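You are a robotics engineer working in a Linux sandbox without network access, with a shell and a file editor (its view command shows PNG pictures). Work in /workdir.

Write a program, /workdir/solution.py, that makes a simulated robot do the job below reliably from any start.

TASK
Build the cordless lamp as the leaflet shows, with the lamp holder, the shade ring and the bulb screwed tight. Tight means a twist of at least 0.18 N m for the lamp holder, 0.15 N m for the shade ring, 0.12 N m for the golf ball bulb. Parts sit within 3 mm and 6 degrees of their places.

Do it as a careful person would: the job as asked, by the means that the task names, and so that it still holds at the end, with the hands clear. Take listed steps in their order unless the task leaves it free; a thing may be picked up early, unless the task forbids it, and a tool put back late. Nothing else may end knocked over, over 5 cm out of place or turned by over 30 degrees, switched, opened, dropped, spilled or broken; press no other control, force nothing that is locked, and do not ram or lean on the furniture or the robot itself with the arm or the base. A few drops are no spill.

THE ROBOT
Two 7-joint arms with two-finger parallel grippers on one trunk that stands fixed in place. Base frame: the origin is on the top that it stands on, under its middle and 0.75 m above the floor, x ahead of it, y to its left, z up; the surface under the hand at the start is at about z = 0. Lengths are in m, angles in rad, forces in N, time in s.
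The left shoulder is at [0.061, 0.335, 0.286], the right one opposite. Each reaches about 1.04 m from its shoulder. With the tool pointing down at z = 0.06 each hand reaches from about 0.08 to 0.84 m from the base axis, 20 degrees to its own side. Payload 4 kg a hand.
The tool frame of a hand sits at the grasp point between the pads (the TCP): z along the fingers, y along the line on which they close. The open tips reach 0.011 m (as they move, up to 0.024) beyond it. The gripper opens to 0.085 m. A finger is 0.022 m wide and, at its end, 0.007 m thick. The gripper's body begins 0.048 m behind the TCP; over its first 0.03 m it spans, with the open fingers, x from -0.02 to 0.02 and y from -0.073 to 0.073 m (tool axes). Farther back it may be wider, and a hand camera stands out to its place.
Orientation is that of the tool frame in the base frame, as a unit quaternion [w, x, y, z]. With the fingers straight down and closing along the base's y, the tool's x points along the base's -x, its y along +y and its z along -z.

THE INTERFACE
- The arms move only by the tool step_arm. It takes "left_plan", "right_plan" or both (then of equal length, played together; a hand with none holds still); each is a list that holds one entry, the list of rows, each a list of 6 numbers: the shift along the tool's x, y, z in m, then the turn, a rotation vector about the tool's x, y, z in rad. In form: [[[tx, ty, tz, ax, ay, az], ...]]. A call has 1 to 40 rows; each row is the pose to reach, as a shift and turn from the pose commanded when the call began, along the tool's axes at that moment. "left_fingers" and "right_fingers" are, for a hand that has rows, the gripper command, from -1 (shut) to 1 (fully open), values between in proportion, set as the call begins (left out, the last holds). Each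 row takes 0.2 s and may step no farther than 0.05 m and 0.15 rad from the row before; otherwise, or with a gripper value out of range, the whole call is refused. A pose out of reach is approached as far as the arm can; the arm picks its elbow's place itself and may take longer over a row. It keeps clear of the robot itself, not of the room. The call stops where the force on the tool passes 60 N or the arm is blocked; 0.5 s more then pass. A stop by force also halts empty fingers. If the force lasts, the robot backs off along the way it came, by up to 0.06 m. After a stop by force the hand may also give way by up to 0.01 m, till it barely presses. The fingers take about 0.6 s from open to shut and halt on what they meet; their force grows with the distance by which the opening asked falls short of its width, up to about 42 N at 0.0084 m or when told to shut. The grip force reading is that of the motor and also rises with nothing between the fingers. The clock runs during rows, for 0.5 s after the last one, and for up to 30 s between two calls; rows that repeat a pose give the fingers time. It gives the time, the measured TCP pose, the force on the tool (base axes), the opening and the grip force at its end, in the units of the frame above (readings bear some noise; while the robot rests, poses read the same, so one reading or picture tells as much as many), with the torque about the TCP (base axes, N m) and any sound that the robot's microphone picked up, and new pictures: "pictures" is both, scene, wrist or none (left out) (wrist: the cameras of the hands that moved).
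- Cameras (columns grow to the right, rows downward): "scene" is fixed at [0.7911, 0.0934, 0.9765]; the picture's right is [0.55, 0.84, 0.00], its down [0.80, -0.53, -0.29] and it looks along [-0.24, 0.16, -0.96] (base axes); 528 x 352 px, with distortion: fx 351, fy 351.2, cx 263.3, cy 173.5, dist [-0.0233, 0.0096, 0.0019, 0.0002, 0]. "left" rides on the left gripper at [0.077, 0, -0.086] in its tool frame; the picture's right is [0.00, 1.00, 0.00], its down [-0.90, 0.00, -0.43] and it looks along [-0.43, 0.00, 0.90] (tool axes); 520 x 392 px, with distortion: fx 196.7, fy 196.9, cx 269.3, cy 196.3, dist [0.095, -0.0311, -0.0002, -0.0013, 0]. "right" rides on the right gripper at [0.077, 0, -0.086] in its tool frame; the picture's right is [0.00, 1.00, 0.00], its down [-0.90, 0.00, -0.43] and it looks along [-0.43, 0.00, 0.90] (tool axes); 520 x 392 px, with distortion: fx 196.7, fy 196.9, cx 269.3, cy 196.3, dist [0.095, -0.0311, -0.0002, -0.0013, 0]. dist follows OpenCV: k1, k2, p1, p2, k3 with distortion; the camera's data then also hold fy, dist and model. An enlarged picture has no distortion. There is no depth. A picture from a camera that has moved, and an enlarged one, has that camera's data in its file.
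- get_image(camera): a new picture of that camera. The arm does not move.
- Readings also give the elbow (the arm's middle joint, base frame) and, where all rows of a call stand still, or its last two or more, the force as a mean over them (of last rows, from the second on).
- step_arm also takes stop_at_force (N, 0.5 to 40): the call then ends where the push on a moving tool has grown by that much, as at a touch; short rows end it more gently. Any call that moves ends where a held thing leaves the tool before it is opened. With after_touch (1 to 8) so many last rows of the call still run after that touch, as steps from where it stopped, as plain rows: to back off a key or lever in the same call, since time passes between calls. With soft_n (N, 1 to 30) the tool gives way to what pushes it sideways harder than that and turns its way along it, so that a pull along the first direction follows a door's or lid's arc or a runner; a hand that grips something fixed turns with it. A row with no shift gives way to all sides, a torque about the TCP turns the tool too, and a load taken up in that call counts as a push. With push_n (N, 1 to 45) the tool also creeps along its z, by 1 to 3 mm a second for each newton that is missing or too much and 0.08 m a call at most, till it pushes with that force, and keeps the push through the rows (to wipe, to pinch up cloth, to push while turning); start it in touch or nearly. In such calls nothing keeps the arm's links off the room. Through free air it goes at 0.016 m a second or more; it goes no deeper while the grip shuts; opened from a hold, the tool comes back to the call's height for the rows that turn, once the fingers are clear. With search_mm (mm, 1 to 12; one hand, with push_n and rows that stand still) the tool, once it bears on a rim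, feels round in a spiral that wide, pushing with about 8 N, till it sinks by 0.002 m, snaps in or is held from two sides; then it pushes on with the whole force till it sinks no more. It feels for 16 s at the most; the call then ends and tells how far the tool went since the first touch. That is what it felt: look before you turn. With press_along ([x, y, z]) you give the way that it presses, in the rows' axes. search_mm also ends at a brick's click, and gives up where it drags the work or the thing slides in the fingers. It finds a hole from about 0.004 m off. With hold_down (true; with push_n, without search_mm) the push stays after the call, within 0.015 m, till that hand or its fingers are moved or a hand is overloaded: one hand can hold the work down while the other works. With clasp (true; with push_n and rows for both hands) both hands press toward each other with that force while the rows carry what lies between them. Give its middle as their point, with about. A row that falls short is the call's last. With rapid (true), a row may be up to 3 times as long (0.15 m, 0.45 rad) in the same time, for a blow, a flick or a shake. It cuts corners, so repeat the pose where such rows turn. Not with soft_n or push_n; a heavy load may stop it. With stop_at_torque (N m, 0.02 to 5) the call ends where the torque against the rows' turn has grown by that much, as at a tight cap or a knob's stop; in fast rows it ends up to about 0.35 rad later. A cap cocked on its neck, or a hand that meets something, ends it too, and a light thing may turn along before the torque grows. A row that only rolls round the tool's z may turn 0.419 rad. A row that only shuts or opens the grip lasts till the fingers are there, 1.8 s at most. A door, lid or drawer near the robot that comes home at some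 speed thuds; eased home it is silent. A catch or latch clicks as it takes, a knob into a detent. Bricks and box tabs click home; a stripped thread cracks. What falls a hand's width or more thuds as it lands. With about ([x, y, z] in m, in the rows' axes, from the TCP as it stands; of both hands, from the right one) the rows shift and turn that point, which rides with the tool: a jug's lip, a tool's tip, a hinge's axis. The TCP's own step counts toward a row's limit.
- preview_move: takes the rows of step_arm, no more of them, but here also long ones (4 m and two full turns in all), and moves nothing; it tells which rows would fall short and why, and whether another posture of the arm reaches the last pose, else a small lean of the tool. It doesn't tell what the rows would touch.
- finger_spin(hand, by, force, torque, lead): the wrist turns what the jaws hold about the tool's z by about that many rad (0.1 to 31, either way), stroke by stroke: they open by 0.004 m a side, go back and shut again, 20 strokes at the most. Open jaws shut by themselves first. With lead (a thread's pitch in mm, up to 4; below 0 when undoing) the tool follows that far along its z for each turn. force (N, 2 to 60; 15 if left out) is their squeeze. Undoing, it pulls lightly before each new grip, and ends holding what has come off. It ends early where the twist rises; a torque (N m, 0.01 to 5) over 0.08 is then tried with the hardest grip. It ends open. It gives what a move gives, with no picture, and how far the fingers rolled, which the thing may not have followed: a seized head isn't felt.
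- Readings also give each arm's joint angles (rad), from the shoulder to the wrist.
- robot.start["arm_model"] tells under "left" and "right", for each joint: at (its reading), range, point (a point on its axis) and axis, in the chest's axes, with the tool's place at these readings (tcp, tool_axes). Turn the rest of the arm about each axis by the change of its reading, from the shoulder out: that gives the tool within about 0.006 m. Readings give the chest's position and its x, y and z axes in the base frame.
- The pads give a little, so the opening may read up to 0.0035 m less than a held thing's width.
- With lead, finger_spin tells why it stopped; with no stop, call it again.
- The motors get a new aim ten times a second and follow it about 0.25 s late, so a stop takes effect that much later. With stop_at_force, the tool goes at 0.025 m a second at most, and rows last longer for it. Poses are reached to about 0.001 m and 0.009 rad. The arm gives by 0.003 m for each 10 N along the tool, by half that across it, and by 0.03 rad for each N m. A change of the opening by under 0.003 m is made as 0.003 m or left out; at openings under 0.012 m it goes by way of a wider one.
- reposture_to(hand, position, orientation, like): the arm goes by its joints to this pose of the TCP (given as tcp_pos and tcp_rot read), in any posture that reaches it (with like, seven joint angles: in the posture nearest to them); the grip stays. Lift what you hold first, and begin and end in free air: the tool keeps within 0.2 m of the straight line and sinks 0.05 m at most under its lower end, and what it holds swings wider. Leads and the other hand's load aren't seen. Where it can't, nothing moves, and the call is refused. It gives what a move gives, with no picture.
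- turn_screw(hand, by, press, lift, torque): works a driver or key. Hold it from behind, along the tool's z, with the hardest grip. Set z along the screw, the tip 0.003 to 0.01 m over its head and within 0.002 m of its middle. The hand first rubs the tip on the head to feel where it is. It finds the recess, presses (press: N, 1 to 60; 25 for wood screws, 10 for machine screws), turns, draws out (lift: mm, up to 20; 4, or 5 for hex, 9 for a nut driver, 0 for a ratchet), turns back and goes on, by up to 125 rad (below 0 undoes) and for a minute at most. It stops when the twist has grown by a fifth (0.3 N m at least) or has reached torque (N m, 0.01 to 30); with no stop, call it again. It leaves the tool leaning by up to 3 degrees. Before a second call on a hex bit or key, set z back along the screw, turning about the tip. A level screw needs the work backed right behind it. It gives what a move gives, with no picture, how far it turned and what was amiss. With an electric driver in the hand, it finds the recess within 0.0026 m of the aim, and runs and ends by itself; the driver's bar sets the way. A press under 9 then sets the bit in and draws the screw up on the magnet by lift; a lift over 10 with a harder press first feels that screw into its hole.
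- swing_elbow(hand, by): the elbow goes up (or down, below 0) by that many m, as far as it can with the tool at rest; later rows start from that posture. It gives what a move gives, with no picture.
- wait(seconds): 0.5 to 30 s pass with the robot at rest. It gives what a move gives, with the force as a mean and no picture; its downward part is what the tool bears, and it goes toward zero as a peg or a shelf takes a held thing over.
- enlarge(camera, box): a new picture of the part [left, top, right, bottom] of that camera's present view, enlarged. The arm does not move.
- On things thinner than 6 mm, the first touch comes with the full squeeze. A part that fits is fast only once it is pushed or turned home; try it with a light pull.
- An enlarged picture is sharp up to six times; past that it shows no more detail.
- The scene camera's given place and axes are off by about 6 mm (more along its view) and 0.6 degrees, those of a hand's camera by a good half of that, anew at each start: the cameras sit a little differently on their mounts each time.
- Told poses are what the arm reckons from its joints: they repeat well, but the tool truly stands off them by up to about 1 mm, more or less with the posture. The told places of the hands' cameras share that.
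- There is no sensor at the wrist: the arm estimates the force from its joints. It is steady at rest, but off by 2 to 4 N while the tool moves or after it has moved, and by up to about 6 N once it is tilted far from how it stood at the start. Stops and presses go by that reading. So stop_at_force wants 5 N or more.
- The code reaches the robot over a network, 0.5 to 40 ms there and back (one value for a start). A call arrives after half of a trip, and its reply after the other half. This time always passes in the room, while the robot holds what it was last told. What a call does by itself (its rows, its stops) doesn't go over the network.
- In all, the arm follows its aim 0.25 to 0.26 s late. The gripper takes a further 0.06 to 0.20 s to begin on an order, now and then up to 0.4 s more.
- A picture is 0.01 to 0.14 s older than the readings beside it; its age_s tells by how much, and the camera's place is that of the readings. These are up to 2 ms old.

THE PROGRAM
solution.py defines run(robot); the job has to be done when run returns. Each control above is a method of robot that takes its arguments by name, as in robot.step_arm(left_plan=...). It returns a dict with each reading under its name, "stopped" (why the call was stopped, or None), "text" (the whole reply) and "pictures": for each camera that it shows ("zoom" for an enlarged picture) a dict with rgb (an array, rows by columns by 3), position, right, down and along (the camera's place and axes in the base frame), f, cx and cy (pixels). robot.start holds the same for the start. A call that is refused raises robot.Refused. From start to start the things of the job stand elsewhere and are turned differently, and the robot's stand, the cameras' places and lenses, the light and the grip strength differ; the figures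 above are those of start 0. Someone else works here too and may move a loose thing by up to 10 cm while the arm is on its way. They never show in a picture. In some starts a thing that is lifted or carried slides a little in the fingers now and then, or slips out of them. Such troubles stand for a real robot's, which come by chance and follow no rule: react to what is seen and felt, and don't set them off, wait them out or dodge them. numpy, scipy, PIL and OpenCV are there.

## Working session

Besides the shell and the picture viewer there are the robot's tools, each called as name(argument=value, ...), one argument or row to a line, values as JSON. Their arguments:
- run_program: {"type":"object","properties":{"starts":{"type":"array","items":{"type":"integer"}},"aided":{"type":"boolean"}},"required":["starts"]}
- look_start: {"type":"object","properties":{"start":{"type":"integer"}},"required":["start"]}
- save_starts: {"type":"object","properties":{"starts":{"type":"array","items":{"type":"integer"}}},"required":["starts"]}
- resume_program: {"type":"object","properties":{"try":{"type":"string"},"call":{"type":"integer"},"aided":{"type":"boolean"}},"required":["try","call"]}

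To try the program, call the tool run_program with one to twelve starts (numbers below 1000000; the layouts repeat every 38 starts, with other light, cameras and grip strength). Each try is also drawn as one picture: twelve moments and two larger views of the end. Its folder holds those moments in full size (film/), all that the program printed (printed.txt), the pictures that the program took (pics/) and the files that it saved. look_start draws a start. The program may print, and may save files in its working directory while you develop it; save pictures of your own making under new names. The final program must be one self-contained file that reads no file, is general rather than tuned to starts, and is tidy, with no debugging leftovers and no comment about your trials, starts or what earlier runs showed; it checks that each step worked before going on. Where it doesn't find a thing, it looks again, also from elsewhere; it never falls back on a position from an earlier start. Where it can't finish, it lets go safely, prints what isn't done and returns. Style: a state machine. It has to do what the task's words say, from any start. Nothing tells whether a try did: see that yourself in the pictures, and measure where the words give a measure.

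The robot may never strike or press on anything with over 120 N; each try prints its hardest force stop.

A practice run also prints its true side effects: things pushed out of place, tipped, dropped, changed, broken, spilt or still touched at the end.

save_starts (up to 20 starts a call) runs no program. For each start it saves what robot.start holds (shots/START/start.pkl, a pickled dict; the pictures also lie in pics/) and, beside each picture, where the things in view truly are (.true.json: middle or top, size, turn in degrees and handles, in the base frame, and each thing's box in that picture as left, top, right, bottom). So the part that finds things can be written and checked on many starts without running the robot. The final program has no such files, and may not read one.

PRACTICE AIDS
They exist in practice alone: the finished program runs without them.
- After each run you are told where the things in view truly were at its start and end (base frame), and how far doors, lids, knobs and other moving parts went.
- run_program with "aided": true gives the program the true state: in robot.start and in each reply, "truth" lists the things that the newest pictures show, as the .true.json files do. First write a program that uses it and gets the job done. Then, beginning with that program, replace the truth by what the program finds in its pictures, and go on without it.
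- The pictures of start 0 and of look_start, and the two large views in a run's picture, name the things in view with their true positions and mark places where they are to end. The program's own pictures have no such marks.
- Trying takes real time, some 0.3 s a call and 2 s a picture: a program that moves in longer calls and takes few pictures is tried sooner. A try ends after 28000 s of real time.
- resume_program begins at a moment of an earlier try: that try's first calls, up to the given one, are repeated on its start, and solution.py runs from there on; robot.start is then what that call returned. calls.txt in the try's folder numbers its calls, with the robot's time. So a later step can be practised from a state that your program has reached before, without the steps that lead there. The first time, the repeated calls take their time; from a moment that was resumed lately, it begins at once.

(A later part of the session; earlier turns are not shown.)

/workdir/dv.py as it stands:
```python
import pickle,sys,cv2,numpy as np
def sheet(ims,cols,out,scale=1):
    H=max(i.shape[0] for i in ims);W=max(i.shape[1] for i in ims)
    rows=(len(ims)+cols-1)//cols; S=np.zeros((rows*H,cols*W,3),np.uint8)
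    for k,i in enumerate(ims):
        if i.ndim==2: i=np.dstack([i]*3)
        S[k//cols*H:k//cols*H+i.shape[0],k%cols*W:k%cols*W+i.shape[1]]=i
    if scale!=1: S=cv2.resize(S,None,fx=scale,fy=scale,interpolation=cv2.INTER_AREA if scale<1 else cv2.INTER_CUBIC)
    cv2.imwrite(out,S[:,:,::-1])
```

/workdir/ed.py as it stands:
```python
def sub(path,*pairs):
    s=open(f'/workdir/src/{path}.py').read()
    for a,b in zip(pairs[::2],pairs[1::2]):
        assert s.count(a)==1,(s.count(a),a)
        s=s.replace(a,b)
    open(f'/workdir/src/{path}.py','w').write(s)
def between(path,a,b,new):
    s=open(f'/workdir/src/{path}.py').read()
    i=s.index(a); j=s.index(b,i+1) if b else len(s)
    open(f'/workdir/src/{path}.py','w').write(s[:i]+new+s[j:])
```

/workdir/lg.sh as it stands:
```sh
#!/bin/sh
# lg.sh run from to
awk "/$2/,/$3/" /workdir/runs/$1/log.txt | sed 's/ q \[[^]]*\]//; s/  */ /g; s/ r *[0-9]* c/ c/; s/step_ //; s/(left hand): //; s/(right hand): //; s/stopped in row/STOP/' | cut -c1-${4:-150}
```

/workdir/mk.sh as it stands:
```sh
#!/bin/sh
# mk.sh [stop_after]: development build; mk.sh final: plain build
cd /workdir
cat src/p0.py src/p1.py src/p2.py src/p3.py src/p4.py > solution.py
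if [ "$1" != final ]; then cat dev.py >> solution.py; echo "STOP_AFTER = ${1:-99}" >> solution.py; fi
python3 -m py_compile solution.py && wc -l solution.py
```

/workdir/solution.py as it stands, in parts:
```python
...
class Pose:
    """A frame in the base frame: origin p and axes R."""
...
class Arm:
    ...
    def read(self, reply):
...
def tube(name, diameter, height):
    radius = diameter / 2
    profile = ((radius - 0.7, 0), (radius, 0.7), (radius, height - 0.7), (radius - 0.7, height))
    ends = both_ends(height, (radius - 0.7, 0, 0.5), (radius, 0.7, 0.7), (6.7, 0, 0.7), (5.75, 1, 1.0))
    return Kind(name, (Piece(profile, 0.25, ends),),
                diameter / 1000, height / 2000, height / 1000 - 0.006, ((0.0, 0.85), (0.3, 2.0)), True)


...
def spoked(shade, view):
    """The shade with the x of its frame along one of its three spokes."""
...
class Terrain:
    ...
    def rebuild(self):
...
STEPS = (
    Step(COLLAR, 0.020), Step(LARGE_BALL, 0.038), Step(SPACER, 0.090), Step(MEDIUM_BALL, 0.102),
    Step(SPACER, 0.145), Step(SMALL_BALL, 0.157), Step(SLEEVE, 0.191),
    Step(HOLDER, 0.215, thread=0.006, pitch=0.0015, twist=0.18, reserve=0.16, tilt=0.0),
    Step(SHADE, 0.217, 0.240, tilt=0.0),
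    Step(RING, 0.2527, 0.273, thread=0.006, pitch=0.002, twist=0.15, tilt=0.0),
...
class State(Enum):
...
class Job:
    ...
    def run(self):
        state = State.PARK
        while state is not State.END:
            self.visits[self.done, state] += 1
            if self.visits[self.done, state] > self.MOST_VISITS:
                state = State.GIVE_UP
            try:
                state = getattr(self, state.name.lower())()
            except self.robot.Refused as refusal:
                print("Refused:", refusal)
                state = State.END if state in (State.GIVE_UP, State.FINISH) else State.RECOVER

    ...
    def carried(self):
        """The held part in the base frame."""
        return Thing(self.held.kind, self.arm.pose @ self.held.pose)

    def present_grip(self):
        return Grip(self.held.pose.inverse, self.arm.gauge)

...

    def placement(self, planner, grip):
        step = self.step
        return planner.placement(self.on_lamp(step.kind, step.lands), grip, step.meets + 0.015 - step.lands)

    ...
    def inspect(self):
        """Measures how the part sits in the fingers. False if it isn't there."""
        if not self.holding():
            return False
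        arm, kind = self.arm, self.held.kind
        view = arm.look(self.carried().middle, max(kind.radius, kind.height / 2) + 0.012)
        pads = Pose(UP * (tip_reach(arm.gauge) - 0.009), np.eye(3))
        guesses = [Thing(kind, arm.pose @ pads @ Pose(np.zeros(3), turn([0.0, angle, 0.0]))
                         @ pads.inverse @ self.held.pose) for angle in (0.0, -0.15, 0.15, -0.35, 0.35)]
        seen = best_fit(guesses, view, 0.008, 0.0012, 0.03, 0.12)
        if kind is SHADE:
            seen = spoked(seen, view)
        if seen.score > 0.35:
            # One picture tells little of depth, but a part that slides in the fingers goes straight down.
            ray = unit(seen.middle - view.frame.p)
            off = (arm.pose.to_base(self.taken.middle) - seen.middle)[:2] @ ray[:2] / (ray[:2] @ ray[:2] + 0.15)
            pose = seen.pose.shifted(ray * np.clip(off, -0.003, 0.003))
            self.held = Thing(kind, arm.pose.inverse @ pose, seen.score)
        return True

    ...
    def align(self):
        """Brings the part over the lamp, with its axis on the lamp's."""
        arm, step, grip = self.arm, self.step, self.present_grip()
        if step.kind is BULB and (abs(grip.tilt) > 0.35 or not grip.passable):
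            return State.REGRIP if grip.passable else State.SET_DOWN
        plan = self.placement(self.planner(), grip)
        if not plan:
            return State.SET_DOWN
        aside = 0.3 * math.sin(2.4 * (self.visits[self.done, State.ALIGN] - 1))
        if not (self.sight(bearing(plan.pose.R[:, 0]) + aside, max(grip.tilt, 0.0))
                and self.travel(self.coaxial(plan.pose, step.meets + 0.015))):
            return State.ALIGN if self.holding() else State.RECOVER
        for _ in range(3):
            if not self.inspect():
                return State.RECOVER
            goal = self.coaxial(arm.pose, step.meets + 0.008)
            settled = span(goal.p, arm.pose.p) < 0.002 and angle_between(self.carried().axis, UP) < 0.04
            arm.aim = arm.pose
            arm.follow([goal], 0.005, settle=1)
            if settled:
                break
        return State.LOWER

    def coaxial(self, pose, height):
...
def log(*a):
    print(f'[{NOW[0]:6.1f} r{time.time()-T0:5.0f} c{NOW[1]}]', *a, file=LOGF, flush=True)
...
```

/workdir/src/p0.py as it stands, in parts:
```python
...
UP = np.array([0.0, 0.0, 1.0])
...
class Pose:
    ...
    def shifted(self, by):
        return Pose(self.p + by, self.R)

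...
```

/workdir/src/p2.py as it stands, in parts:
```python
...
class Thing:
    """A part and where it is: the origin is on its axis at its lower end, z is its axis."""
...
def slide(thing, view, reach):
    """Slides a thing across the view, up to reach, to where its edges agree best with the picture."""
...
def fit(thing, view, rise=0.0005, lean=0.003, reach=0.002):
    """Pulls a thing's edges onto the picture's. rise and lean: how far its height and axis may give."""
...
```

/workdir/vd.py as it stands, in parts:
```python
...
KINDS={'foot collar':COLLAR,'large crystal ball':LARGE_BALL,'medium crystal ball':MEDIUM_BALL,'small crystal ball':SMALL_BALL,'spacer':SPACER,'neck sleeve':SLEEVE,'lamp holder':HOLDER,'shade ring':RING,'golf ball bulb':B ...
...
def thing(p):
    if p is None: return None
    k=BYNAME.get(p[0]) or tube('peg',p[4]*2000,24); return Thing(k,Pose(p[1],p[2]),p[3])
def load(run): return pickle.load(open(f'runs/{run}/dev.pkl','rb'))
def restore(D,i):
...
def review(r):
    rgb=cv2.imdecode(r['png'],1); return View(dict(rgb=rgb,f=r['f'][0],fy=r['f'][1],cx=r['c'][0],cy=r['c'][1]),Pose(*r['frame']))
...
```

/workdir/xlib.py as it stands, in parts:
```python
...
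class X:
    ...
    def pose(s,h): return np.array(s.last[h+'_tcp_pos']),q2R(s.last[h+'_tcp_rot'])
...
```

View /workdir/v/a.png

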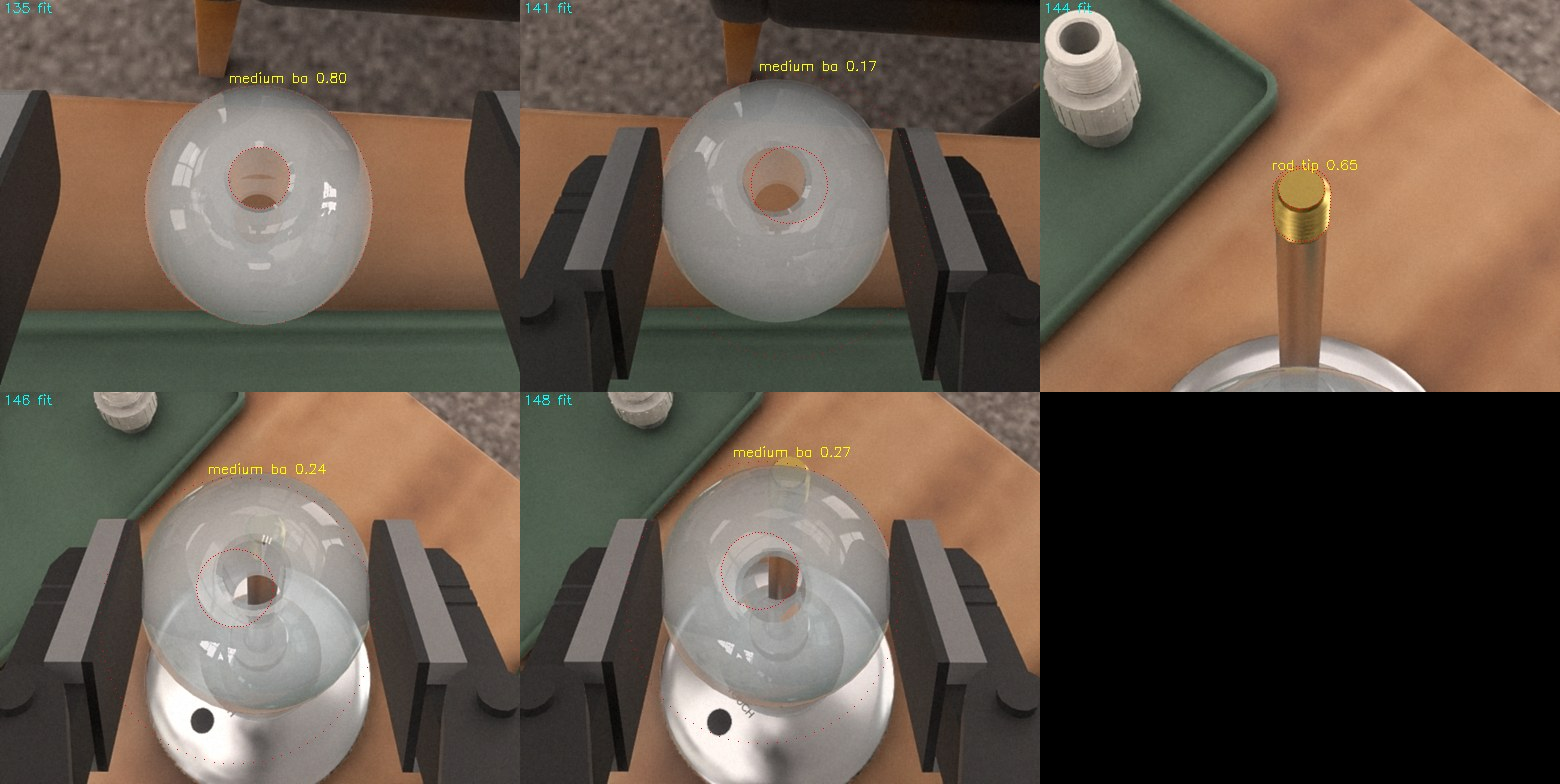

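```bash
cd /workdir && cat > t60.py <<'E'
# fits of held parts against the truth (aided dev runs)
import glob,sys,re,numpy as np
from collections import defaultdict
S=defaultdict(list)
for run in [r for p in sys.argv[1:] for r in sorted(glob.glob(f'runs/{p}_*'))]:
    L=[l for l in open(run+'/log.txt') if 'SPOKE' not in l]
    for a,b in zip(L,L[1:]):
        if ' held ' in b and (m:=re.search(r'c(\d+)\]\s+fit (\D+) (-?[\d.]+) moved (\[.*?\]) at (\[.*?\]) err \[(.*?)\] tilt (\S+)/(\S+)',a)):
            e=np.array(m[6].split(),float); s=float(m[3]); S[m[2]].append((s,*e,abs(float(m[7])-float(m[8])) if m[8]!='None' else 0))
            if s<0.45 or np.linalg.norm(e)>4: print(run[5:],m[1],m[2],s,e,m[7],m[8])
for k,v in S.items():
    v=np.array(v); print(k.ljust(12),len(v),'score pct',np.percentile(v[:,0],[0,2,10,50]).round(2),'|z err| pct',np.percentile(abs(v[:,3]),[50,90,98]).round(1),'xy',np.percentile(np.hypot(v[:,1],v[:,2]),[50,90,98]).round(1))
E
python3 t60.py 022 023 026 037; grep -n "^def best_fit" -B75 -A22 solution.py
```

```text
022_start17 273 lamp holder 0.36 [3.1 5.1 2.8] 1.8 2
022_start17 381 shade 0.35 [-0.9 -6.4 11.8] 3.4 1
022_start17 383 shade 0.51 [-1.1 -3.5  7.5] 1.5 3
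023_start22 362 shade 0.37 [0.7 3.8 7. ] 0.7 1
023_start27 472 bulb 0.44 [ 0.3  0.2 -0.3] 89.3 97
023_start31 351 shade 0.7 [1.5 2.8 2.9] 0.5 0
026_start41 439 bulb 0.38 [0.4 0.9 0.4] 92.2 90
026_start49 455 bulb 0.43 [-0.8  0.7  1.3] 89.4 88
026_start50 122 spacer 0.46 [-2.1  4.2 -0.4] 2.2 0
026_start50 260 lamp holder 0.39 [8.  2.3 5.7] 1.8 3
037_start108 141 medium ball 0.17 [-4.8  1.7 17.6] 6.5 4
037_start108 146 medium ball 0.24 [-5.  -7.1 17. ] 1.3 3
037_start108 148 medium ball 0.27 [-3.5 -4.9 16.1] 0.5 15
037_start29 454 bulb 0.42 [0.1 2.2 0.3] 91.6 83
foot collar  98 score pct [0.8  0.81 0.82 0.86] |z err| pct [0.3 0.7 1. ] xy [0.6 1.  1.2]
large ball   102 score pct [0.48 0.56 0.63 0.76] |z err| pct [0.4 0.7 1.1] xy [0.6 1.2 1.5]
spacer       191 score pct [0.46 0.67 0.74 0.81] |z err| pct [0.5 1.2 1.7] xy [0.6 1.2 2.6]
medium ball  110 score pct [0.17 0.32 0.6  0.81] |z err| pct [ 0.4  0.9 13.5] xy [0.6 1.1 4.6]
small ball   106 score pct [0.54 0.58 0.66 0.8 ] |z err| pct [0.4 1.  1.4] xy [0.6 1.1 1.3]
neck sleeve  94 score pct [0.71 0.76 0.79 0.83] |z err| pct [0.5 1.  1.5] xy [0.6 1.2 1.4]
lamp holder  98 score pct [0.36 0.47 0.5  0.59] |z err| pct [0.9 1.5 1.9] xy [1.  1.6 2.3]
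shade        103 score pct [0.35 0.5  0.54 0.68] |z err| pct [1.5 2.4 6.8] xy [0.8 1.5 3.6]
shade ring   95 score pct [0.55 0.58 0.63 0.76] |z err| pct [0.3 0.8 1.4] xy [0.6 1.2 1.6]
bulb         190 score pct [0.38 0.45 0.54 0.69] |z err| pct [0.7 1.7 2.2] xy [0.9 1.9 2.3]
613-            w = weight / (1 + ((miss - J @ change) / (0.4 * window)) ** 2) / noise ** 2
614-            change = np.linalg.solve((J.T * w) @ J + np.diag(give ** -2), (J.T * w) @ miss - drift / give ** 2)
615-        thing = posed(kind, thing.middle + change[:3], turn(change[3:]) @ thing.axis)
616-    points, normals, trust = edges_of(thing, view)
617-    thing.score = float(agreement(view.flow, view.project(points), normals, trust)[0])
618-    return thing
619-
620-
621-def around(count, lean):
622-    """Directions that lean so far from the vertical, all round."""
623-    return [turn(UP * 2 * math.pi * i / count) @ [math.sin(lean), 0.0, math.cos(lean)] for i in range(count)]
624-
625-
626-def resting(kind, spot, axis):
627-    """A thing with its middle over spot and its lowest point at spot's height."""
628-    thing = posed(kind, spot, axis)
629-    return Thing(kind, thing.pose.shifted(UP * (spot[2] - thing.cloud()[:, 2].min())))
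630-
631-
632-def stances(kind, toppled):
633-    """The axes to try for a part. A ball's is left to its bore."""
634-    if not toppled or kind in (SHADE, BASE, *BALLS):
635-        return [UP]
636-    if kind.two_way:
637-        return [UP] + around(24, math.pi / 2)[:12] + around(8, 0.4) + around(12, 0.8)
638-    return [UP, -UP] + around(24, math.pi / 2) + around(24, 1.8) * (kind is HOLDER)
639-
640-
641-def bulb_stances(view, pixel):
642-    """The axes to try for a bulb with its globe at this pixel: if it lies, its grey cap sticks out."""
643-    ways = np.array(around(72, math.pi / 2))
644-    globe = level(view.on_level(pixel, BULB.radius + 0.003)[0], 0.016)
645-
646-    def grey(places):
647-        points = np.stack([globe - (out * ways + aside * np.cross(UP, ways)) / 1000 for out, aside in places])
648-        return sample(view.grey.astype(np.float32), view.project(points)).mean(0)
649-
650-    signs = grey(product((23, 25, 27), (-3, 0, 3))) - grey([*product((24, 29), (-11, 11)), (37, -4), (37, 4)])
651-    if signs.max() < 0.6:
652-        return [UP]
653-    return [unit(way + UP * rise) for rise in (0.0, 0.5) for way in ways[signs > signs.max() - 0.2]]
654-
655-
656-def bore_signs(ball, view, axes):
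657-    """How clearly a bore along each of these axes shows through the glass, by its two rims and its sides."""
658-    eye, half = unit(view.frame.p - ball.middle), ball.kind.height / 2 - 0.0005
659-    view = view.reduced(min(view.pixel_size(ball.middle) / 0.0004, 1.0))
660-    size = view.pixel_size(ball.middle)
661-    axes = axes * np.where(axes @ eye < 0, -1, 1)[:, None]
662-    across = unit(np.cross(axes, eye))
663-    frames = np.stack([across, np.cross(axes, across), axes], 1)
664-    rim = circle(5.75, 0, 20)
665-    rims = np.vstack([rim + UP * half, rim - UP * half])
666-    sides = (rim[::10, None] + UP * np.arange(-half, half, 0.0018)[:, None]).reshape(-1, 3)
667-    points = np.vstack([rims, sides]) @ frames
668-    steps = np.vstack([unit(np.cross(UP, rims)), np.tile(UP, (len(sides), 1))]) @ frames * size
669-    pixels = view.project(ball.middle + points)
670-    x, y = np.moveaxis(view.project(ball.middle + points + steps) - pixels, 2, 0)
671-    doubled = np.dstack([y * y - x * x, -2 * x * y]) / (np.hypot(x, y)[..., None] + 1e-6)
672-    met = (sample(view.soft_flow(max(0.0005 / size, 0.5)), pixels) * doubled).sum(2)
673-    inside = np.linalg.norm(np.cross(points, eye), axis=2) < ball.kind.radius - 0.003
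674-    return (met * inside) @ np.where(np.arange(met.shape[1]) < len(rim), 1.0, 0.7) / len(rim)
675-
676-
677-def bored(ball, view, rise):
678-    """The ball as it is, or fitted anew if its bore shows much more clearly along another axis."""
679-    axes = np.vstack([circle(math.sin(lean), math.cos(lean), math.ceil(130 * math.sin(lean)))
680-                      for lean in np.linspace(0.02, 1.55, 33)]) * 1000
681-    signs = bore_signs(ball, view, axes)
682-    if signs.max() < max(1.6 * signs[abs(axes @ ball.axis) > 0.98].max(), 0.3):
683-        return ball
684-    fits = [fit(posed(ball.kind, ball.middle, axis), view, rise, 0.2) for axis in axes[signs.argsort()[:-100:-9]]]
685-    return max(fits, key=lambda ball: ball.score + 0.5 * bore_signs(ball, view, ball.axis[None])[0])
686-
687-
688:def best_fit(guesses, view, reach, rise, lean, lead=0.04):
689-    """Fits the first guess and the likeliest others, which have to beat its score by lead."""
690-    first, *others = (slide(guess, view, reach) for guess in guesses)
691-    best = fit(first, view, rise, lean)
692-    bar = best.score + lead
693-    for guess in sorted(others, key=lambda thing: -thing.score)[:3]:
694-        guess = fit(guess, view, rise, max(lean, 0.2))
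695-        if guess.score > bar:
696-            best, bar = guess, guess.score
697-    return bored(best, view, rise) if best.kind in BALLS and best.score > 0.3 else best
698-
699-
700-def ground_of(view, size):
701-    """Pixels of table and tray; small islands of wood, such as pegs, are left out."""
702-    return view.green | union(blobs(view.wood, (0.03 / size) ** 2), view.wood.shape)
703-
704-
705-def plausible(thing, view, ground):
706-    """From 0 to 1: the thing stands free on table or tray, and has the tones of its kind."""
707-    kind, size = thing.kind, view.pixel_size(thing.middle)
708-    if kind is SHADE:
709-        return 1.0
710-    inside = view.silhouette(thing)
```

```bash
cd /workdir && nproc && sed -n 540,619p solution.py && grep -n "^class Thing" -A32 solution.py
```

```text
2
            path = view.project(thing.pose.to_base(loop))
            run = np.r_[0, np.cumsum(np.linalg.norm(np.diff(path, axis=0), axis=1))]
            count = int(np.clip(run[-1] / spacing, 8, 90))
            stops = (np.arange(count) + 0.5) * run[-1] / count
            points = np.column_stack([np.interp(stops, run, c) for c in loop.T])
            at = view.project(thing.pose.to_base(points))
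            along = np.column_stack([np.interp(stops + 1, run, c, period=run[-1])
                                     - np.interp(stops - 1, run, c, period=run[-1]) for c in path.T])
            seen = np.ones(count, bool)
            if face:
                normal = unit(points * [1, 1, 0]) * face[0] + UP * face[1]
                seen &= (normal * unit(eye - points)).sum(1) > 0.15
            for cover in covers:
                side, to = np.roll(cover, -1, 0) - cover, at[:, None] - cover
                inward = unit(side)[:, 0] * to[..., 1] - unit(side)[:, 1] * to[..., 0]
                seen &= inward.min(1) < -1.0
            found.append(np.column_stack([thing.pose.to_base(points), unit(along[:, ::-1] * [1, -1]),
                                          np.full(count, trust)])[seen])
        covers.append(pixels[hull])
    found = np.vstack(found)
    return found[:, :3], found[:, 3:5], found[:, 5]


def agreement(flow, pixels, normals, trust):
    """How well the picture's edges run along the given ones: about 1 at best, 0 by chance."""
    doubled = np.column_stack([normals[:, 0] ** 2 - normals[:, 1] ** 2, 2 * normals[:, 0] * normals[:, 1]])
    met = sample(flow, pixels.reshape(-1, len(normals), 2))
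    return (met * doubled).sum(2) @ trust / trust.sum()


def slide(thing, view, reach):
    """Slides a thing across the view, up to reach, to where its edges agree best with the picture."""
    points, normals, trust = edges_of(thing, view, 4.0)
    extent = reach / view.pixel_size(thing.middle)
    step = max(1.0, extent / 20)
    grid = np.arange(-extent, extent + step, step)
    shifts = np.stack(np.meshgrid(grid, grid), -1).reshape(-1, 2)
    scores = agreement(view.soft_flow(0.7 * step), view.project(points) + shifts[:, None], normals, trust)
    middle = view.project(thing.middle)
    start, end = view.rays([middle, middle + shifts[scores.argmax()]])
    if start[2] < -0.6:
        start, end = start / -start[2], end / -end[2]
    distance = np.linalg.norm(thing.middle - view.frame.p) / np.linalg.norm(start)
    return Thing(thing.kind, thing.pose.shifted((end - start) * distance), float(scores.max()))


def fit(thing, view, rise=0.0005, lean=0.003, reach=0.002):
    """Pulls a thing's edges onto the picture's. rise and lean: how far its height and axis may give."""
    kind, prior = thing.kind, thing
    size = view.pixel_size(thing.middle)
    give = np.array([1.0, 1.0, rise, lean, lean, lean])
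    for share in (1.0, 1.0, 0.7, 0.5, 0.35, 0.25, 0.25):
        points, normals, trust = edges_of(thing, view)
        pixels = view.project(points)
        window = max(2.0, share * reach / size)
        offsets = np.linspace(-window, window, 2 * math.ceil(window * 2) + 1)
        line = pixels[:, None] + normals[:, None] * offsets[:, None]
        slope = np.linalg.norm(sample(view.gx, line) * normals[:, :1, None]
                               + sample(view.gy, line) * normals[:, 1:, None], axis=2)
        peaks = (slope > np.roll(slope, 1, 1)) & (slope >= np.roll(slope, -1, 1))
        peaks[:, [0, -1]] = False
        merit = peaks * slope * np.exp(-(offsets / window) ** 2)
        best = merit.argmax(1)
        strength = (slope * peaks)[np.arange(len(best)), best]
        miss = offsets[best]
        weight = trust * view.holds(pixels) * strength ** 2 / (strength ** 2 + (4 * view.grain) ** 2)
        moves = np.hstack([np.tile(np.eye(3), (len(points), 1, 1)),
                           np.cross(np.eye(3), (points - thing.middle)[:, None])])
        J = ((view.project(points[:, None] + 1e-5 * moves) - pixels[:, None]) * normals[:, None]).sum(2) / 1e-5
        drift = np.r_[thing.middle - prior.middle, np.cross(prior.axis, thing.axis)]
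        noise = max(1.5, 0.0006 / size)
        change = np.zeros(6)
        for _ in range(4):
            w = weight / (1 + ((miss - J @ change) / (0.4 * window)) ** 2) / noise ** 2
            change = np.linalg.solve((J.T * w) @ J + np.diag(give ** -2), (J.T * w) @ miss - drift / give ** 2)
        thing = posed(kind, thing.middle + change[:3], turn(change[3:]) @ thing.axis)
    points, normals, trust = edges_of(thing, view)
    thing.score = float(agreement(view.flow, view.project(points), normals, trust)[0])
    return thing

404:class Thing:
405-    """A part and where it is: the origin is on its axis at its lower end, z is its axis."""
406-    kind: Kind
407-    pose: Pose
408-    score: float = 0.0
409-
410-    @property
411-    def axis(self):
412-        return self.pose.R[:, 2]
413-
414-    @property
415-    def middle(self):
416-        return self.at(self.kind.height / 2)
417-
418-    def at(self, height):
419-        return self.pose.p + self.axis * height
420-
421-    def cloud(self):
422-        return self.pose.to_base(self.kind.cloud)
423-
424-
425-def posed(kind, middle, axis=UP):
426-    """A thing with its middle and its axis given; the y of its frame is level."""
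427-    axes = turn(UP * bearing(axis)) @ turn([0.0, angle_between(UP, axis), 0.0])
428-    return Thing(kind, Pose(middle - axes[:, 2] * kind.height / 2, axes))
429-
430-
431-# ------------------------------------------------------------------ seeing
432-
433-def camera_frame(picture):
434-    axes = np.column_stack([picture["right"], picture["down"], picture["along"]])
435-    return Pose(np.array(picture["position"]), Rotation.from_matrix(axes).as_matrix())
436-
```

```bash
cd /workdir && ./lg.sh 037_start27 ' c86\]' ' c106\]' 130; python3 - <<'E'
from vd import *
sheet([cv2.imread(f'runs/037_start27/o{c:04d}_fit.jpg')[...,::-1] for c in (88,92,108)],3,'v/a.png',1.0)
E
```

```text
[ 198.4 c86] 4 {'fingers': 0.082} p [ 183.3 -562.1 38.7] F [-1. 1.9 -1.3] Mz -0.16 w 55.3 19.3 
[ 200.2 c87] 6 {} p [ 183.1 -562.3 73.7] F [-0.4 2.1 -3.1] Mz 0.16 w 55.3 19.4 
[ 200.2 c88] fit large ball 0.7 moved [-1.3 -0.3 -0.1] at [ 178.7 -555.6 66.4] err [-0.3 0.4 0.4] tilt 1.5/0
[ 200.2 c88] held True (array([20.2, 0.3, 27.4]), array([-0.767, 0.005, -0.641]))
[ 200.2 c88] STATE align large ball 1
[ 206.1 c89] 25 {} p [ 519.2 -416. 286.2] F [-0.9 -1.1 -0.6] Mz -0.11 w 54.8 22.3 
[ 206.1 c90] fit rod tip 0.77 moved [-0.1 0.5 0. ] at [ 483. -484.2 223. ] err [ 0. 0.8 109. ] tilt 0.0/0
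[ 209.8 c91] 15 {} p [ 479.2 -491.8 275.8] F [-1.5 1. -0.9] Mz 0.01 w 54.8 22.6 
[ 209.8 c92] fit large ball 0.59 moved [ 0.3 0.9 -0.4] at [ 483.4 -484.1 268.2] err [0.4 0.9 0.2] tilt 0.2/7
[ 209.8 c92] held True (array([20.3, 0.5, 27.8]), array([-0.765, 0.006, -0.644]))
[ 211.1 c93] 3 {} p [ 479.7 -490.6 269.3] F [-2.1 0.5 0.1] Mz 0.0 w 54.8 22.9 
[ 211.1 c93] STATE lower large ball 1
[ 211.9 c94] 1 {} p [ 479.4 -490.3 265.9] F [-0.4 1. -0.1] Mz 0.12 w 54.8 22.9 
[ 213.6 c95] 8 {'t_force': 7} p [ 479.6 -490.6 262.5] F [-1.9 1.1 1.3] Mz 0.02 w 54.8 22.8 STOP 6 the force on the tool changed by
[ 214.3 c96] 1 {} p [ 478.8 -491.5 265.3] F [-1.6 1.6 -2. ] Mz -0.17 w 54.8 22.6 
[ 215.1 c97] 1 {} p [ 480.7 -491.9 265.1] F [-1.6 0.9 -2.6] Mz -0.1 w 54.8 22.7 
[ 217.2 c98] 8 {'t_force': 7} p [ 481. -492.4 253.9] F [-0.1 -2.6 0. ] Mz 0.15 w 54.8 22.7 
[ 218.6 c99] 36 {'t_force': 7} p [ 480.6 -492.7 242.2] F [-2.6 0.5 -3. ] Mz -0.1 w 54.8 22.3 STOP 4 the force on the tool changed 
[ 219.7 c100] 34 {'t_force': 7} p [ 480.7 -492.6 242.4] F [-2.1 0.5 0. ] Mz 0.0 w 54.8 22.5 STOP 3 the force on the tool changed b
[ 220.7 c101] 34 {'t_force': 7} p [ 480.7 -492.6 242.2] F [-2.6 1. -0.4] Mz -0.01 w 54.8 22.4 STOP 2 the force on the tool changed
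[ 221.8 c102] 34 {'t_force': 7} p [ 480.6 -492.7 242.1] F [-2.9 0.2 0. ] Mz 0.04 w 54.8 22.5 STOP 3 the force on the tool changed 
[ 223.3 c103] 40 {'t_force': 7} p [ 480.6 -492.8 242. ] F [-3.1 0.4 -0.5] Mz 0.07 w 54.8 22.7 STOP 5 the force on the tool changed
[ 224.7 c104] 4 {} p [ 480.6 -489.8 277. ] F [-0.7 0.3 -2.1] Mz 0.01 w 54.8 22.7 
[ 224.7 c104] STATE align large ball 1
[ 228.2 c105] 15 {} p [ 521.9 -419.7 286.4] F [-0.4 -0.1 -2. ] Mz -0.2 w 54.8 22.7 
[ 228.2 c106] fit rod tip 0.81 moved [-1.1 0.6 0. ] at [ 481.9 -483.6 223. ] err [ -0.1 1.4 109. ] tilt 0.0/0
```

View /workdir/v/a.png

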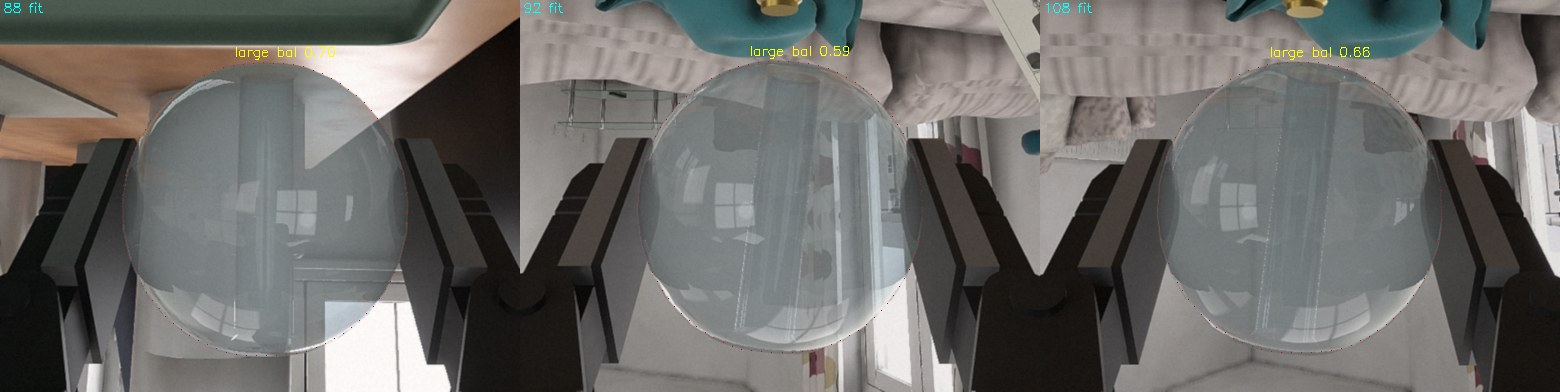

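```bash
cd /workdir && cat > t61.py <<'E'
# held-part fits with guesses that have slid down, against the truth
from vd import *
import re
from multiprocessing import Pool
TN={k.name:n for n,k in KINDS.items()}
def one(run):
    cv2.setNumThreads(1); D=load(run[5:]); out=[]
    for r in D['rec']:
        if r['tag']!='fit' or tuple(r['args'])!=(0.008,0.0012,0.03,0.12): continue
        g,f=thing(r['guess']),thing(r['found'][0]); v=review(r)
        c=[np.array(t['centre']) for t in r['truth'] or [] if t['name']==TN[g.kind.name]]
        if not c: continue
        c=min(c,key=lambda c:np.linalg.norm(c-g.middle))
        base=fit(f,v,0.0012,0.03).score
        alt=[fit(slide(Thing(g.kind,g.pose.shifted(UP*-d)),v,0.008),v,0.0012,0.2) for d in (0.006,0.012,0.018)]
        a=max(alt,key=lambda t:t.score)
        out.append((run[5:],r['call'],g.kind.name,f.score,base,(f.middle-c)*1000,a.score,(a.middle-c)*1000,(g.middle-c)*1000))
    return out
if __name__=='__main__':
    runs=[r for p in sys.argv[1:] for r in sorted(glob.glob(f'runs/{p}*'))]
    R=sum(Pool(2).map(one,runs,1),[]); pickle.dump(R,open('v/t61.pkl','wb'))
    for x in R:
        if x[6]>x[4]+0.03 or np.linalg.norm(x[5])>4: print(*x[:3],'old %.2f/%.2f'%x[3:5],x[5].round(1),'slid %.2f'%x[6],x[7].round(1),'guess err',x[8].round(1))
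    print(len(R))
E
OMP_NUM_THREADS=1 timeout 570 python3 t61.py 022_start17 023_start22 023_start31 026_start50 037_
```

```text
022_start17 273 lamp holder old 0.36/0.38 [3.1 5.1 2.8] slid 0.63 [-1.3  0.7 -2. ] guess err [-0.1  1.3  3.7]
022_start17 381 shade old 0.35/0.37 [-0.9 -6.4 11.8] slid 0.74 [ 0.5  2.1 -1.7] guess err [-0.   2.1 13. ]
022_start17 383 shade old 0.51/0.64 [-1.1 -3.5  7.5] slid 0.69 [0.4 0.4 2.8] guess err [ 0.2 -4.4  9.7]
022_start17 385 shade old 0.65/0.65 [-0.2 -0.3  2.5] slid 0.72 [0.1 1.  1.3] guess err [-1.4 -1.9  5.3]
023_start22 362 shade old 0.37/0.46 [0.7 3.8 7. ] slid 0.60 [-0.1 -1.  -0.4] guess err [-0.1 -1.3 10.1]
023_start22 364 shade old 0.50/0.49 [1.1 1.2 2.4] slid 0.58 [ 0.5 -0.3  0.6] guess err [0.7 2.3 4.4]
023_start31 351 shade old 0.70/0.69 [1.5 2.8 2.9] slid 0.54 [-1.2  2.2 -1.2] guess err [0.4 1.1 1.1]
026_start50 122 spacer old 0.46/0.49 [-2.1  4.2 -0.4] slid 0.49 [-1.8  3.6 -0.3] guess err [-0.6  1.2  0.2]
026_start50 260 lamp holder old 0.39/0.38 [8.  2.3 5.7] slid 0.62 [-0.9  0.2 -1.5] guess err [0.3 0.3 6.9]
037_start108 141 medium ball old 0.17/0.21 [-4.8  1.7 17.6] slid 0.71 [-0.8  0.1 -0.4] guess err [-2.5  1.5 17.6]
037_start108 146 medium ball old 0.24/0.24 [-5.  -7.1 17. ] slid 0.58 [-0.3 -0.3 -0.7] guess err [-0.4 -4.5 17.3]
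037_start108 148 medium ball old 0.27/0.27 [-3.5 -4.9 16.1] slid 0.50 [ 0.1  0.2 -1.2] guess err [-0.4 -5.  15.8]
037_start117 344 shade old 0.57/0.58 [-1.4  0.3  2.2] slid 0.64 [-0.4 -0.1  1. ] guess err [ 0.8 -0.5  6. ]
037_start117 346 shade old 0.57/0.56 [-0.1 -0.3  0. ] slid 0.64 [ 1.4 -0.7 -2.1] guess err [ 0.6 -0.7 -0.4]
037_start20 344 shade old 0.54/0.53 [0.6 1.1 2.4] slid 0.59 [0.  0.1 1.3] guess err [0.7 0.7 5.1]
037_start27 88 large ball old 0.70/0.69 [-0.3  0.4  0.4] slid 0.72 [-0.3  0.4  0.4] guess err [1.  0.7 0.4]
037_start27 124 large ball old 0.62/0.61 [0.2 1.5 0.6] slid 0.65 [0.2 1.4 0.7] guess err [-0.2  1.   0.9]
037_start30 468 bulb old 0.74/0.73 [0.1 1.7 0.8] slid 0.78 [0.4 1.7 0.6] guess err [0.3 0.8 0.4]
037_start53 160 medium ball old 0.72/0.68 [-0.4 -0.8  0.3] slid 0.76 [-0.4 -1.1 -1.6] guess err [-0.4 -0.8  0.5]
412
```

```bash
cd /workdir && grep -n "def free_spots" -A22 solution.py; grep -n "    def route" -A48 solution.py; cat fake.py | head -50; cat t25.py
```

```text
1156:    def free_spots(self, kind, near):
1157-        """Places on the table with room for a part and the fingers, the handiest first."""
1158-        terrain = self.terrain
1159-        spots = terrain.places[::16, ::16][widen(terrain.table, -0.06 / terrain.CELL)[::16, ::16]]
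1160-        spots = np.array([level(spot, terrain.height(spot)) for spot in spots])
1161-        radius = max(kind.radius, kind.height / 2) + 0.025
1162-        room = terrain.gaps(np.column_stack([spots + UP * (radius + 0.003), np.full(len(spots), radius)]), self.tubes)
1163-        return sorted(spots[room > 0.002], key=lambda spot: abs(span(spot, self.chain.shoulder) - 0.52)
1164-                      + 0.3 * span(spot, near) + 0.1 * (spot[2] < terrain.FLOOR))
1165-
1166-    def route(self, start, q, goal, shape, room):
1167-        """Tool poses from start to goal: up, across by the joints, and down. None if there is no way."""
1168-        rises = (0.0, 0.03, 0.07, 0.12, 0.18, 0.25, 0.33)
1169-        tops = [start.shifted(UP * rise) for rise in rises]
1170-        firsts, misses = self.chain.refine(np.tile(q, (len(rises), 1)), np.array([top.p for top in tops]),
1171-                                           np.array([top.R for top in tops]), 12, 0.0)
1172-        ends = [goal.shifted(UP * rise) for rise in rises]
1173-        lasts, margins = self.chain.solve(ends)
1174-        least = min(self.chain.margin(q), 0.0) - 0.05
1175-        ups = self.stages(tops, (misses < 0.002) & (self.chain.margin(firsts) > least), shape, room)
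1176-        downs = self.stages(ends, margins > 0.05, shape, room)
1177-        for i, j, arch in sorted(product(ups, downs, (0.0, 0.25, 0.5)),
1178-                                 key=lambda way: rises[way[0]] + rises[way[1]] + way[2]):
1166:    def route(self, start, q, goal, shape, room):
1167-        """Tool poses from start to goal: up, across by the joints, and down. None if there is no way."""
1168-        rises = (0.0, 0.03, 0.07, 0.12, 0.18, 0.25, 0.33)
1169-        tops = [start.shifted(UP * rise) for rise in rises]
1170-        firsts, misses = self.chain.refine(np.tile(q, (len(rises), 1)), np.array([top.p for top in tops]),
1171-                                           np.array([top.R for top in tops]), 12, 0.0)
1172-        ends = [goal.shifted(UP * rise) for rise in rises]
1173-        lasts, margins = self.chain.solve(ends)
1174-        least = min(self.chain.margin(q), 0.0) - 0.05
1175-        ups = self.stages(tops, (misses < 0.002) & (self.chain.margin(firsts) > least), shape, room)
1176-        downs = self.stages(ends, margins > 0.05, shape, room)
1177-        for i, j, arch in sorted(product(ups, downs, (0.0, 0.25, 0.5)),
1178-                                 key=lambda way: rises[way[0]] + rises[way[1]] + way[2]):
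1179-            share = np.linspace(0, 1, 3 + int(abs(lasts[j] - firsts[i]).max() / 0.03 + 40 * arch))[:, None]
1180-            path = firsts[i] + share * (lasts[j] - firsts[i])
1181-            path += arch * np.sin(math.pi * share) * [0, -1, 0, 0, 0, 0.5, 0]
1182-            p, R = self.chain.forward(path)[:2]
1183-            if (self.chain.margin(path).min() > least and self.forearm_gap(path).min() > 0.02
1184-                    and self.hand_gaps(p, R, shape).min() > room):
1185-                rows = np.maximum(np.linalg.norm(np.diff(p, axis=0), axis=1) / 0.032,
1186-                                  np.linalg.norm(rotvec(R[1:] @ R[:-1].transpose(0, 2, 1)), axis=1) / 0.105)
1187-                marks = np.flatnonzero(np.diff(np.floor(np.cumsum(rows)))) + 1
1188-                return [tops[i]] * 2 + [Pose(p[k], R[k]) for k in marks] + [ends[j]] * 2 + [goal]
1189-        return None
1190-
1191-    def stages(self, poses, reachable, shape, room):
1192-        """Those of a rising row of poses that can be reached and leave room to move sideways."""
1193-        gaps = self.hand_gaps(np.array([pose.p for pose in poses]), np.array([pose.R for pose in poses]), shape)
1194-        return np.flatnonzero(np.cumprod(reachable) * (gaps.min(1) > room))
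1195-
1196-
1197-# ----------------------------------------------------------------- the job
1198-
1199-@dataclass(frozen=True)
1200-class Step:
1201-    """One picture of the leaflet. The heights are those of the part's lower end."""
1202-    kind: Kind
1203-    seat: float                     # where it belongs
1204-    meets: float = 0.228            # where it first meets the lamp
1205-    thread: float = 0.0             # how far it is screwed down
1206-    pitch: float = 0.0
1207-    twist: float = 0.0              # N m that count as tight
1208-    reserve: float = 0.0            # N m more, to hold against the twist of later parts
1209-    tilt: float = math.radians(50)  # of the hand; leaning, it passes the rod
1210-    squeeze: float = 0.01           # how much narrower than the part the fingers are told to shut
1211-
1212-    @property
1213-    def lands(self):
1214-        return self.seat + self.thread
# kinematic stand-in for the robot: min-norm IK, no physics
from vd import *
class Fake:
    Refused=RuntimeError
    def __init__(s,j): s.j=j; s.q={a.side:a.q.copy() for a in j.arms}; s.w={a.side:a.width for a in j.arms}; s.worst={'left':9,'right':9}; s.rows=0; s.log=[]
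    def reply(s):
        r=dict(text='',stopped=None)
        for a in s.j.arms:
            p,R=a.chain.forward(s.q[a.side][None])[:2]; x,y,z,w=Rotation.from_matrix(R[0]).as_quat(); k=a.side
            r.update({k+'_tcp_pos':p[0],k+'_tcp_rot':[w,x,y,z],k+'_joint angles':s.q[k],k+'_grip_width':s.w[k],k+'_grasp_force':0,k+'_contact_force':[0,0,0],k+'_moment':[0,0,0]})
        return r
    def step_arm(s,**k):
        a=s.j.arms['right_plan' in k]; side=a.side; p,R=a.chain.forward(s.q[side][None])[:2]; P=Pose(p[0],R[0]); last=np.zeros(6)
        if side+'_fingers' in k: s.w[side]=max((k[side+'_fingers']+1)/2*FULL_OPEN,a.gauge-0.001)
        for row in k[side+'_plan'][0]:
            G=P@Pose(np.array(row[:3]),turn(row[3:])); q,miss=a.chain.refine(s.q[side][None],G.p[None],G.R[None],4,0.0)
            s.jump=max(getattr(s,'jump',0),abs(q[0]-s.q[side]).max()); s.q[side]=q[0]; s.worst[side]=min(s.worst[side],a.chain.margin(q)[0]); s.rows+=1
        s.log.append((side,s.q[side].round(1)))
        return s.reply()
    def swing_elbow(s,hand,by):
        a=s.j.arms[hand=='right']; s.q[hand]=a.chain.solve([a.pose])[0][0]; s.log.append((hand,'swing')); return s.reply()
def fake(j):
    o=j.arms[j.arm is j.arms[0]]; h=math.copysign(0.3,o.chain.shoulder[1])
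    o.pose=o.aim=Pose(level(o.chain.shoulder,0.45)+0.2*turn(UP*h)[:,0],tool_axes(h)); o.q=o.chain.solve([o.pose])[0][0]
    f=Fake(j); j.robot=f
    for a in j.arms: a.robot=f; a.read(f.reply()); a.aim=a.pose
    return f
from fake import *
# sleeve beside the rim (start 3), set-down of the bulb (start 10), route near the leaflet (start 7)
D=load('021_start3'); i=[i for i,s in enumerate(D['snap']) if s['state']=='grasp'][-1]; j=restore(D,i); t0=time.time(); g=j.plan_grasp(j.target); print(j.target.kind.name,g.merit,g and Grip((j.target.pose.inverse@g.pose),0).tilt,j.plan_grasp(j.target,False).merit,time.time()-t0)
for r in ('021_start10','021_start7','021_start12','021_start6'):
    D=load(r)
    for i in [i for i,s in enumerate(D['snap']) if s['state']=='set_down'][-2:]:
        j=restore(D,i); f=fake(j); t0=time.time(); print(r,i,'tilt %.0f'%math.degrees(j.present_grip().tilt),j.arm.gauge,j.set_down(),j.loose[-1].middle,j.plan_grasp(j.loose[-1]).merit,'%.1fs'%(time.time()-t0))
```

```bash
cd /workdir && python3 - <<'E'
from ed import *
sub('p4',
"""                         @ pads.inverse @ self.held.pose) for angle in (0.0, -0.15, 0.15, -0.35, 0.35)]
""",
"""                         @ pads.inverse @ self.held.pose) for angle in (0.0, -0.15, 0.15, -0.35, 0.35)]
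        guesses += [Thing(kind, self.carried().pose.shifted(UP * -drop)) for drop in (0.006, 0.012, 0.018)]
""",
"""            seen = spoked(seen, view)
        if seen.score > 0.35:
""",
"""            seen = spoked(seen, view)
        self.held.score = seen.score
        if seen.score > 0.35:
""",
"""    def placement(self, planner, grip):
""",
"""    def insecure(self):
        \"\"\"Whether the part is better taken anew: it has slid far in the fingers, or can't be made out there.\"\"\"
        slid = np.linalg.norm(self.held.middle - self.taken.middle) > 0.008 + self.held.kind.radius / 8
        return (slid or self.held.score < 0.3) and self.visits[self.done, State.SET_DOWN] < 2

    def placement(self, planner, grip):
""",
"""        arm, step, grip = self.arm, self.step, self.present_grip()
""",
"""        arm, step, grip = self.arm, self.step, self.present_grip()
        if self.insecure():
            return State.SET_DOWN
""",
"""            if settled:
                break
        return State.LOWER
""",
"""            if settled:
                break
        return State.SET_DOWN if self.insecure() else State.LOWER
""")
E
grep -n "^def spoked" -A16 src/p*.py | tail -8; sed -n 136,144p runs/037_start108/calls.txt | cut -c1-150
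cat > rs.py <<'E'
# rs.py RUN CALL STOP: dev build that takes up the job's state of that run at that call
import sys,pickle,base64,zlib,os
run,call,stop=sys.argv[1],int(sys.argv[2]),sys.argv[3]
D=pickle.load(open(f'runs/{run}/dev.pkl','rb')); s=next(s for s in D['snap'] if s['call']>=call); print(s['state'],s['call'])
os.system(f'./mk.sh {stop}'); t=open('solution.py').read()
t=t.replace("state = State.PARK\n        while","state = FIRST(self)\n        while")
t+=f'''
import base64,zlib
def FIRST(j):
    s=pickle.loads(zlib.decompress(base64.b64decode({base64.b64encode(zlib.compress(pickle.dumps(s)))!r})))
    BY={{k.name:k for k in [st.kind for st in STEPS]}}
    def thing(p): return p and Thing(BY.get(p[0]) or tube('peg',p[4]*2000,24),Pose(p[1],p[2]),p[3])
    j.axis,j.dot,j.done=s['axis'],s['dot'],s['done']; j.arm=a=j.arms[s['side']=='right']
    a.mount_error=Pose(*s['err']); a.mount=Pose(*s['mount']); a.gauge=s['width']
    j.loose=[thing(p) for p in s['loose']]; j.held=j.taken=thing(s['held'])
    j.terrain.labels=cv2.imdecode(s['labels'],0); j.terrain.scanned=cv2.imdecode(s['scanned'],0)>0; j.terrain.rebuild()
    j.inspect()
    return State[s['state'].upper()]
'''
open('solution.py','w').write(t)
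E
python3 rs.py 037_start108 141 4
```

```text
src/p2.py-544-    """The shade with the x of its frame along one of its three spokes."""
src/p2.py-545-    cone = np.array([circle(radius, np.interp(radius, (23, 78), (34, 2)), 360) for radius in range(30, 70, 2)])
src/p2.py-546-    pixels = view.project(shade.pose.to_base(cone))
src/p2.py-547-    tone = np.sqrt(sample(view.light, pixels))
src/p2.py-548-    ridge = np.maximum((tone - np.roll(tone, 4, 1)) * (tone - np.roll(tone, -4, 1)), 0) ** 0.5
src/p2.py-549-    votes = np.median(ridge * view.holds(pixels), 0).reshape(3, 120).sum(0)
src/p2.py-550-    votes = votes + np.roll(votes, 1) + np.roll(votes, -1)
src/p2.py-551-    return Thing(SHADE, shade.pose @ spun(math.radians(votes.argmax())), shade.score)
136 282.7 s step_arm
137 285.1 s step_arm
138 286.4 s step_arm
139 288.1 s step_arm
140 289.8 s step_arm
141 289.8 s enlarge
142 297.1 s step_arm
143 299.0 s swing_elbow
144 299.1 s enlarge
1961 solution.py
align 141
```

resume_program(
  try="037_start108",
  call=140,
  aided=true,
)

```text
start 108: the program ran to its end; ended at 357 s after 36 calls; force stops 0; side effects: none; picture: runs/038_start108/film.png
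truly, at the start (base frame, m): lamp base middle [0.501, 0.267, 0.114], turned -62.0 degrees; foot collar middle [0.64, 0.189, 0.014], turned 127.0 degrees; large crystal ball middle [0.637, 0.054, 0.031], turned -61.0 degrees; spacer middle [0.732, 0.065, 0.011], turned 127.0 degrees; medium crystal ball middle [0.643, -0.072, 0.023], turned 49.0 degrees; spacer middle [0.485, 0.079, 0.011], turned 127.0 degrees; small crystal ball middle [0.569, 0.117, 0.022], turned 127.0 degrees; neck sleeve middle [0.736, 0.01, 0.012], turned -62.0 degrees; drum shade middle [0.257, 0.432, 0.05], turned 31.0 degrees; lamp holder middle [0.458, 0.438, 0.034], turned 127.0 degrees; shade ring middle [0.389, 0.496, 0.013], turned 64.0 degrees; golf ball bulb middle [0.377, 0.603, 0.022], turned -169.0 degrees; storm peg middle [0.566, -0.648, 0.243], turned -152.0 degrees; parcel label middle [0.566, -0.648, 0.125], turned -143.0 degrees; storm peg middle [0.602, -0.696, 0.243], turned -137.0 degrees; peg tray middle [0.62, -0.72, 0.237], turned -143.0 degrees
truly, at the end (base frame, m): lamp base middle [0.501, 0.268, 0.114], turned -62.0 degrees; foot collar middle [0.502, 0.268, 0.029], turned 103.0 degrees; large crystal ball middle [0.502, 0.267, 0.064], turned -76.0 degrees; spacer middle [0.732, 0.065, 0.011], turned 127.0 degrees; medium crystal ball middle [0.501, 0.268, 0.124], turned 21.0 degrees; spacer middle [0.501, 0.268, 0.096], turned 113.0 degrees; small crystal ball middle [0.569, 0.117, 0.022], turned 127.0 degrees; neck sleeve middle [0.736, 0.01, 0.012], turned -62.0 degrees; drum shade middle [0.257, 0.432, 0.05], turned 31.0 degrees; lamp holder middle [0.458, 0.438, 0.034], turned 127.0 degrees; shade ring middle [0.389, 0.496, 0.013], turned 64.0 degrees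; golf ball bulb middle [0.377, 0.603, 0.022], turned -169.0 degrees; lamp shade tray middle [0.33, 0.441, 0.012], turned 127.0 degrees; cordless lamp leaflet middle [0.21, 0.088, 0.133], turned 126.0 degrees; teal shorts middle [0.063, 0.585, 0.036], its own corners (two of the hem, then the upper outer ends) [[0.057, 0.523, 0.006], [0.138, 0.6, 0.006], [0.164, 0.59, 0.03], [0.078, 0.485, 0.01]], the middle of its top edge [0.14, 0.625, 0.05], 19% lying open
done 4 sim 356.8 real 744 again {'3:ALIGN': 2, '3:SET_DOWN': 1}
```

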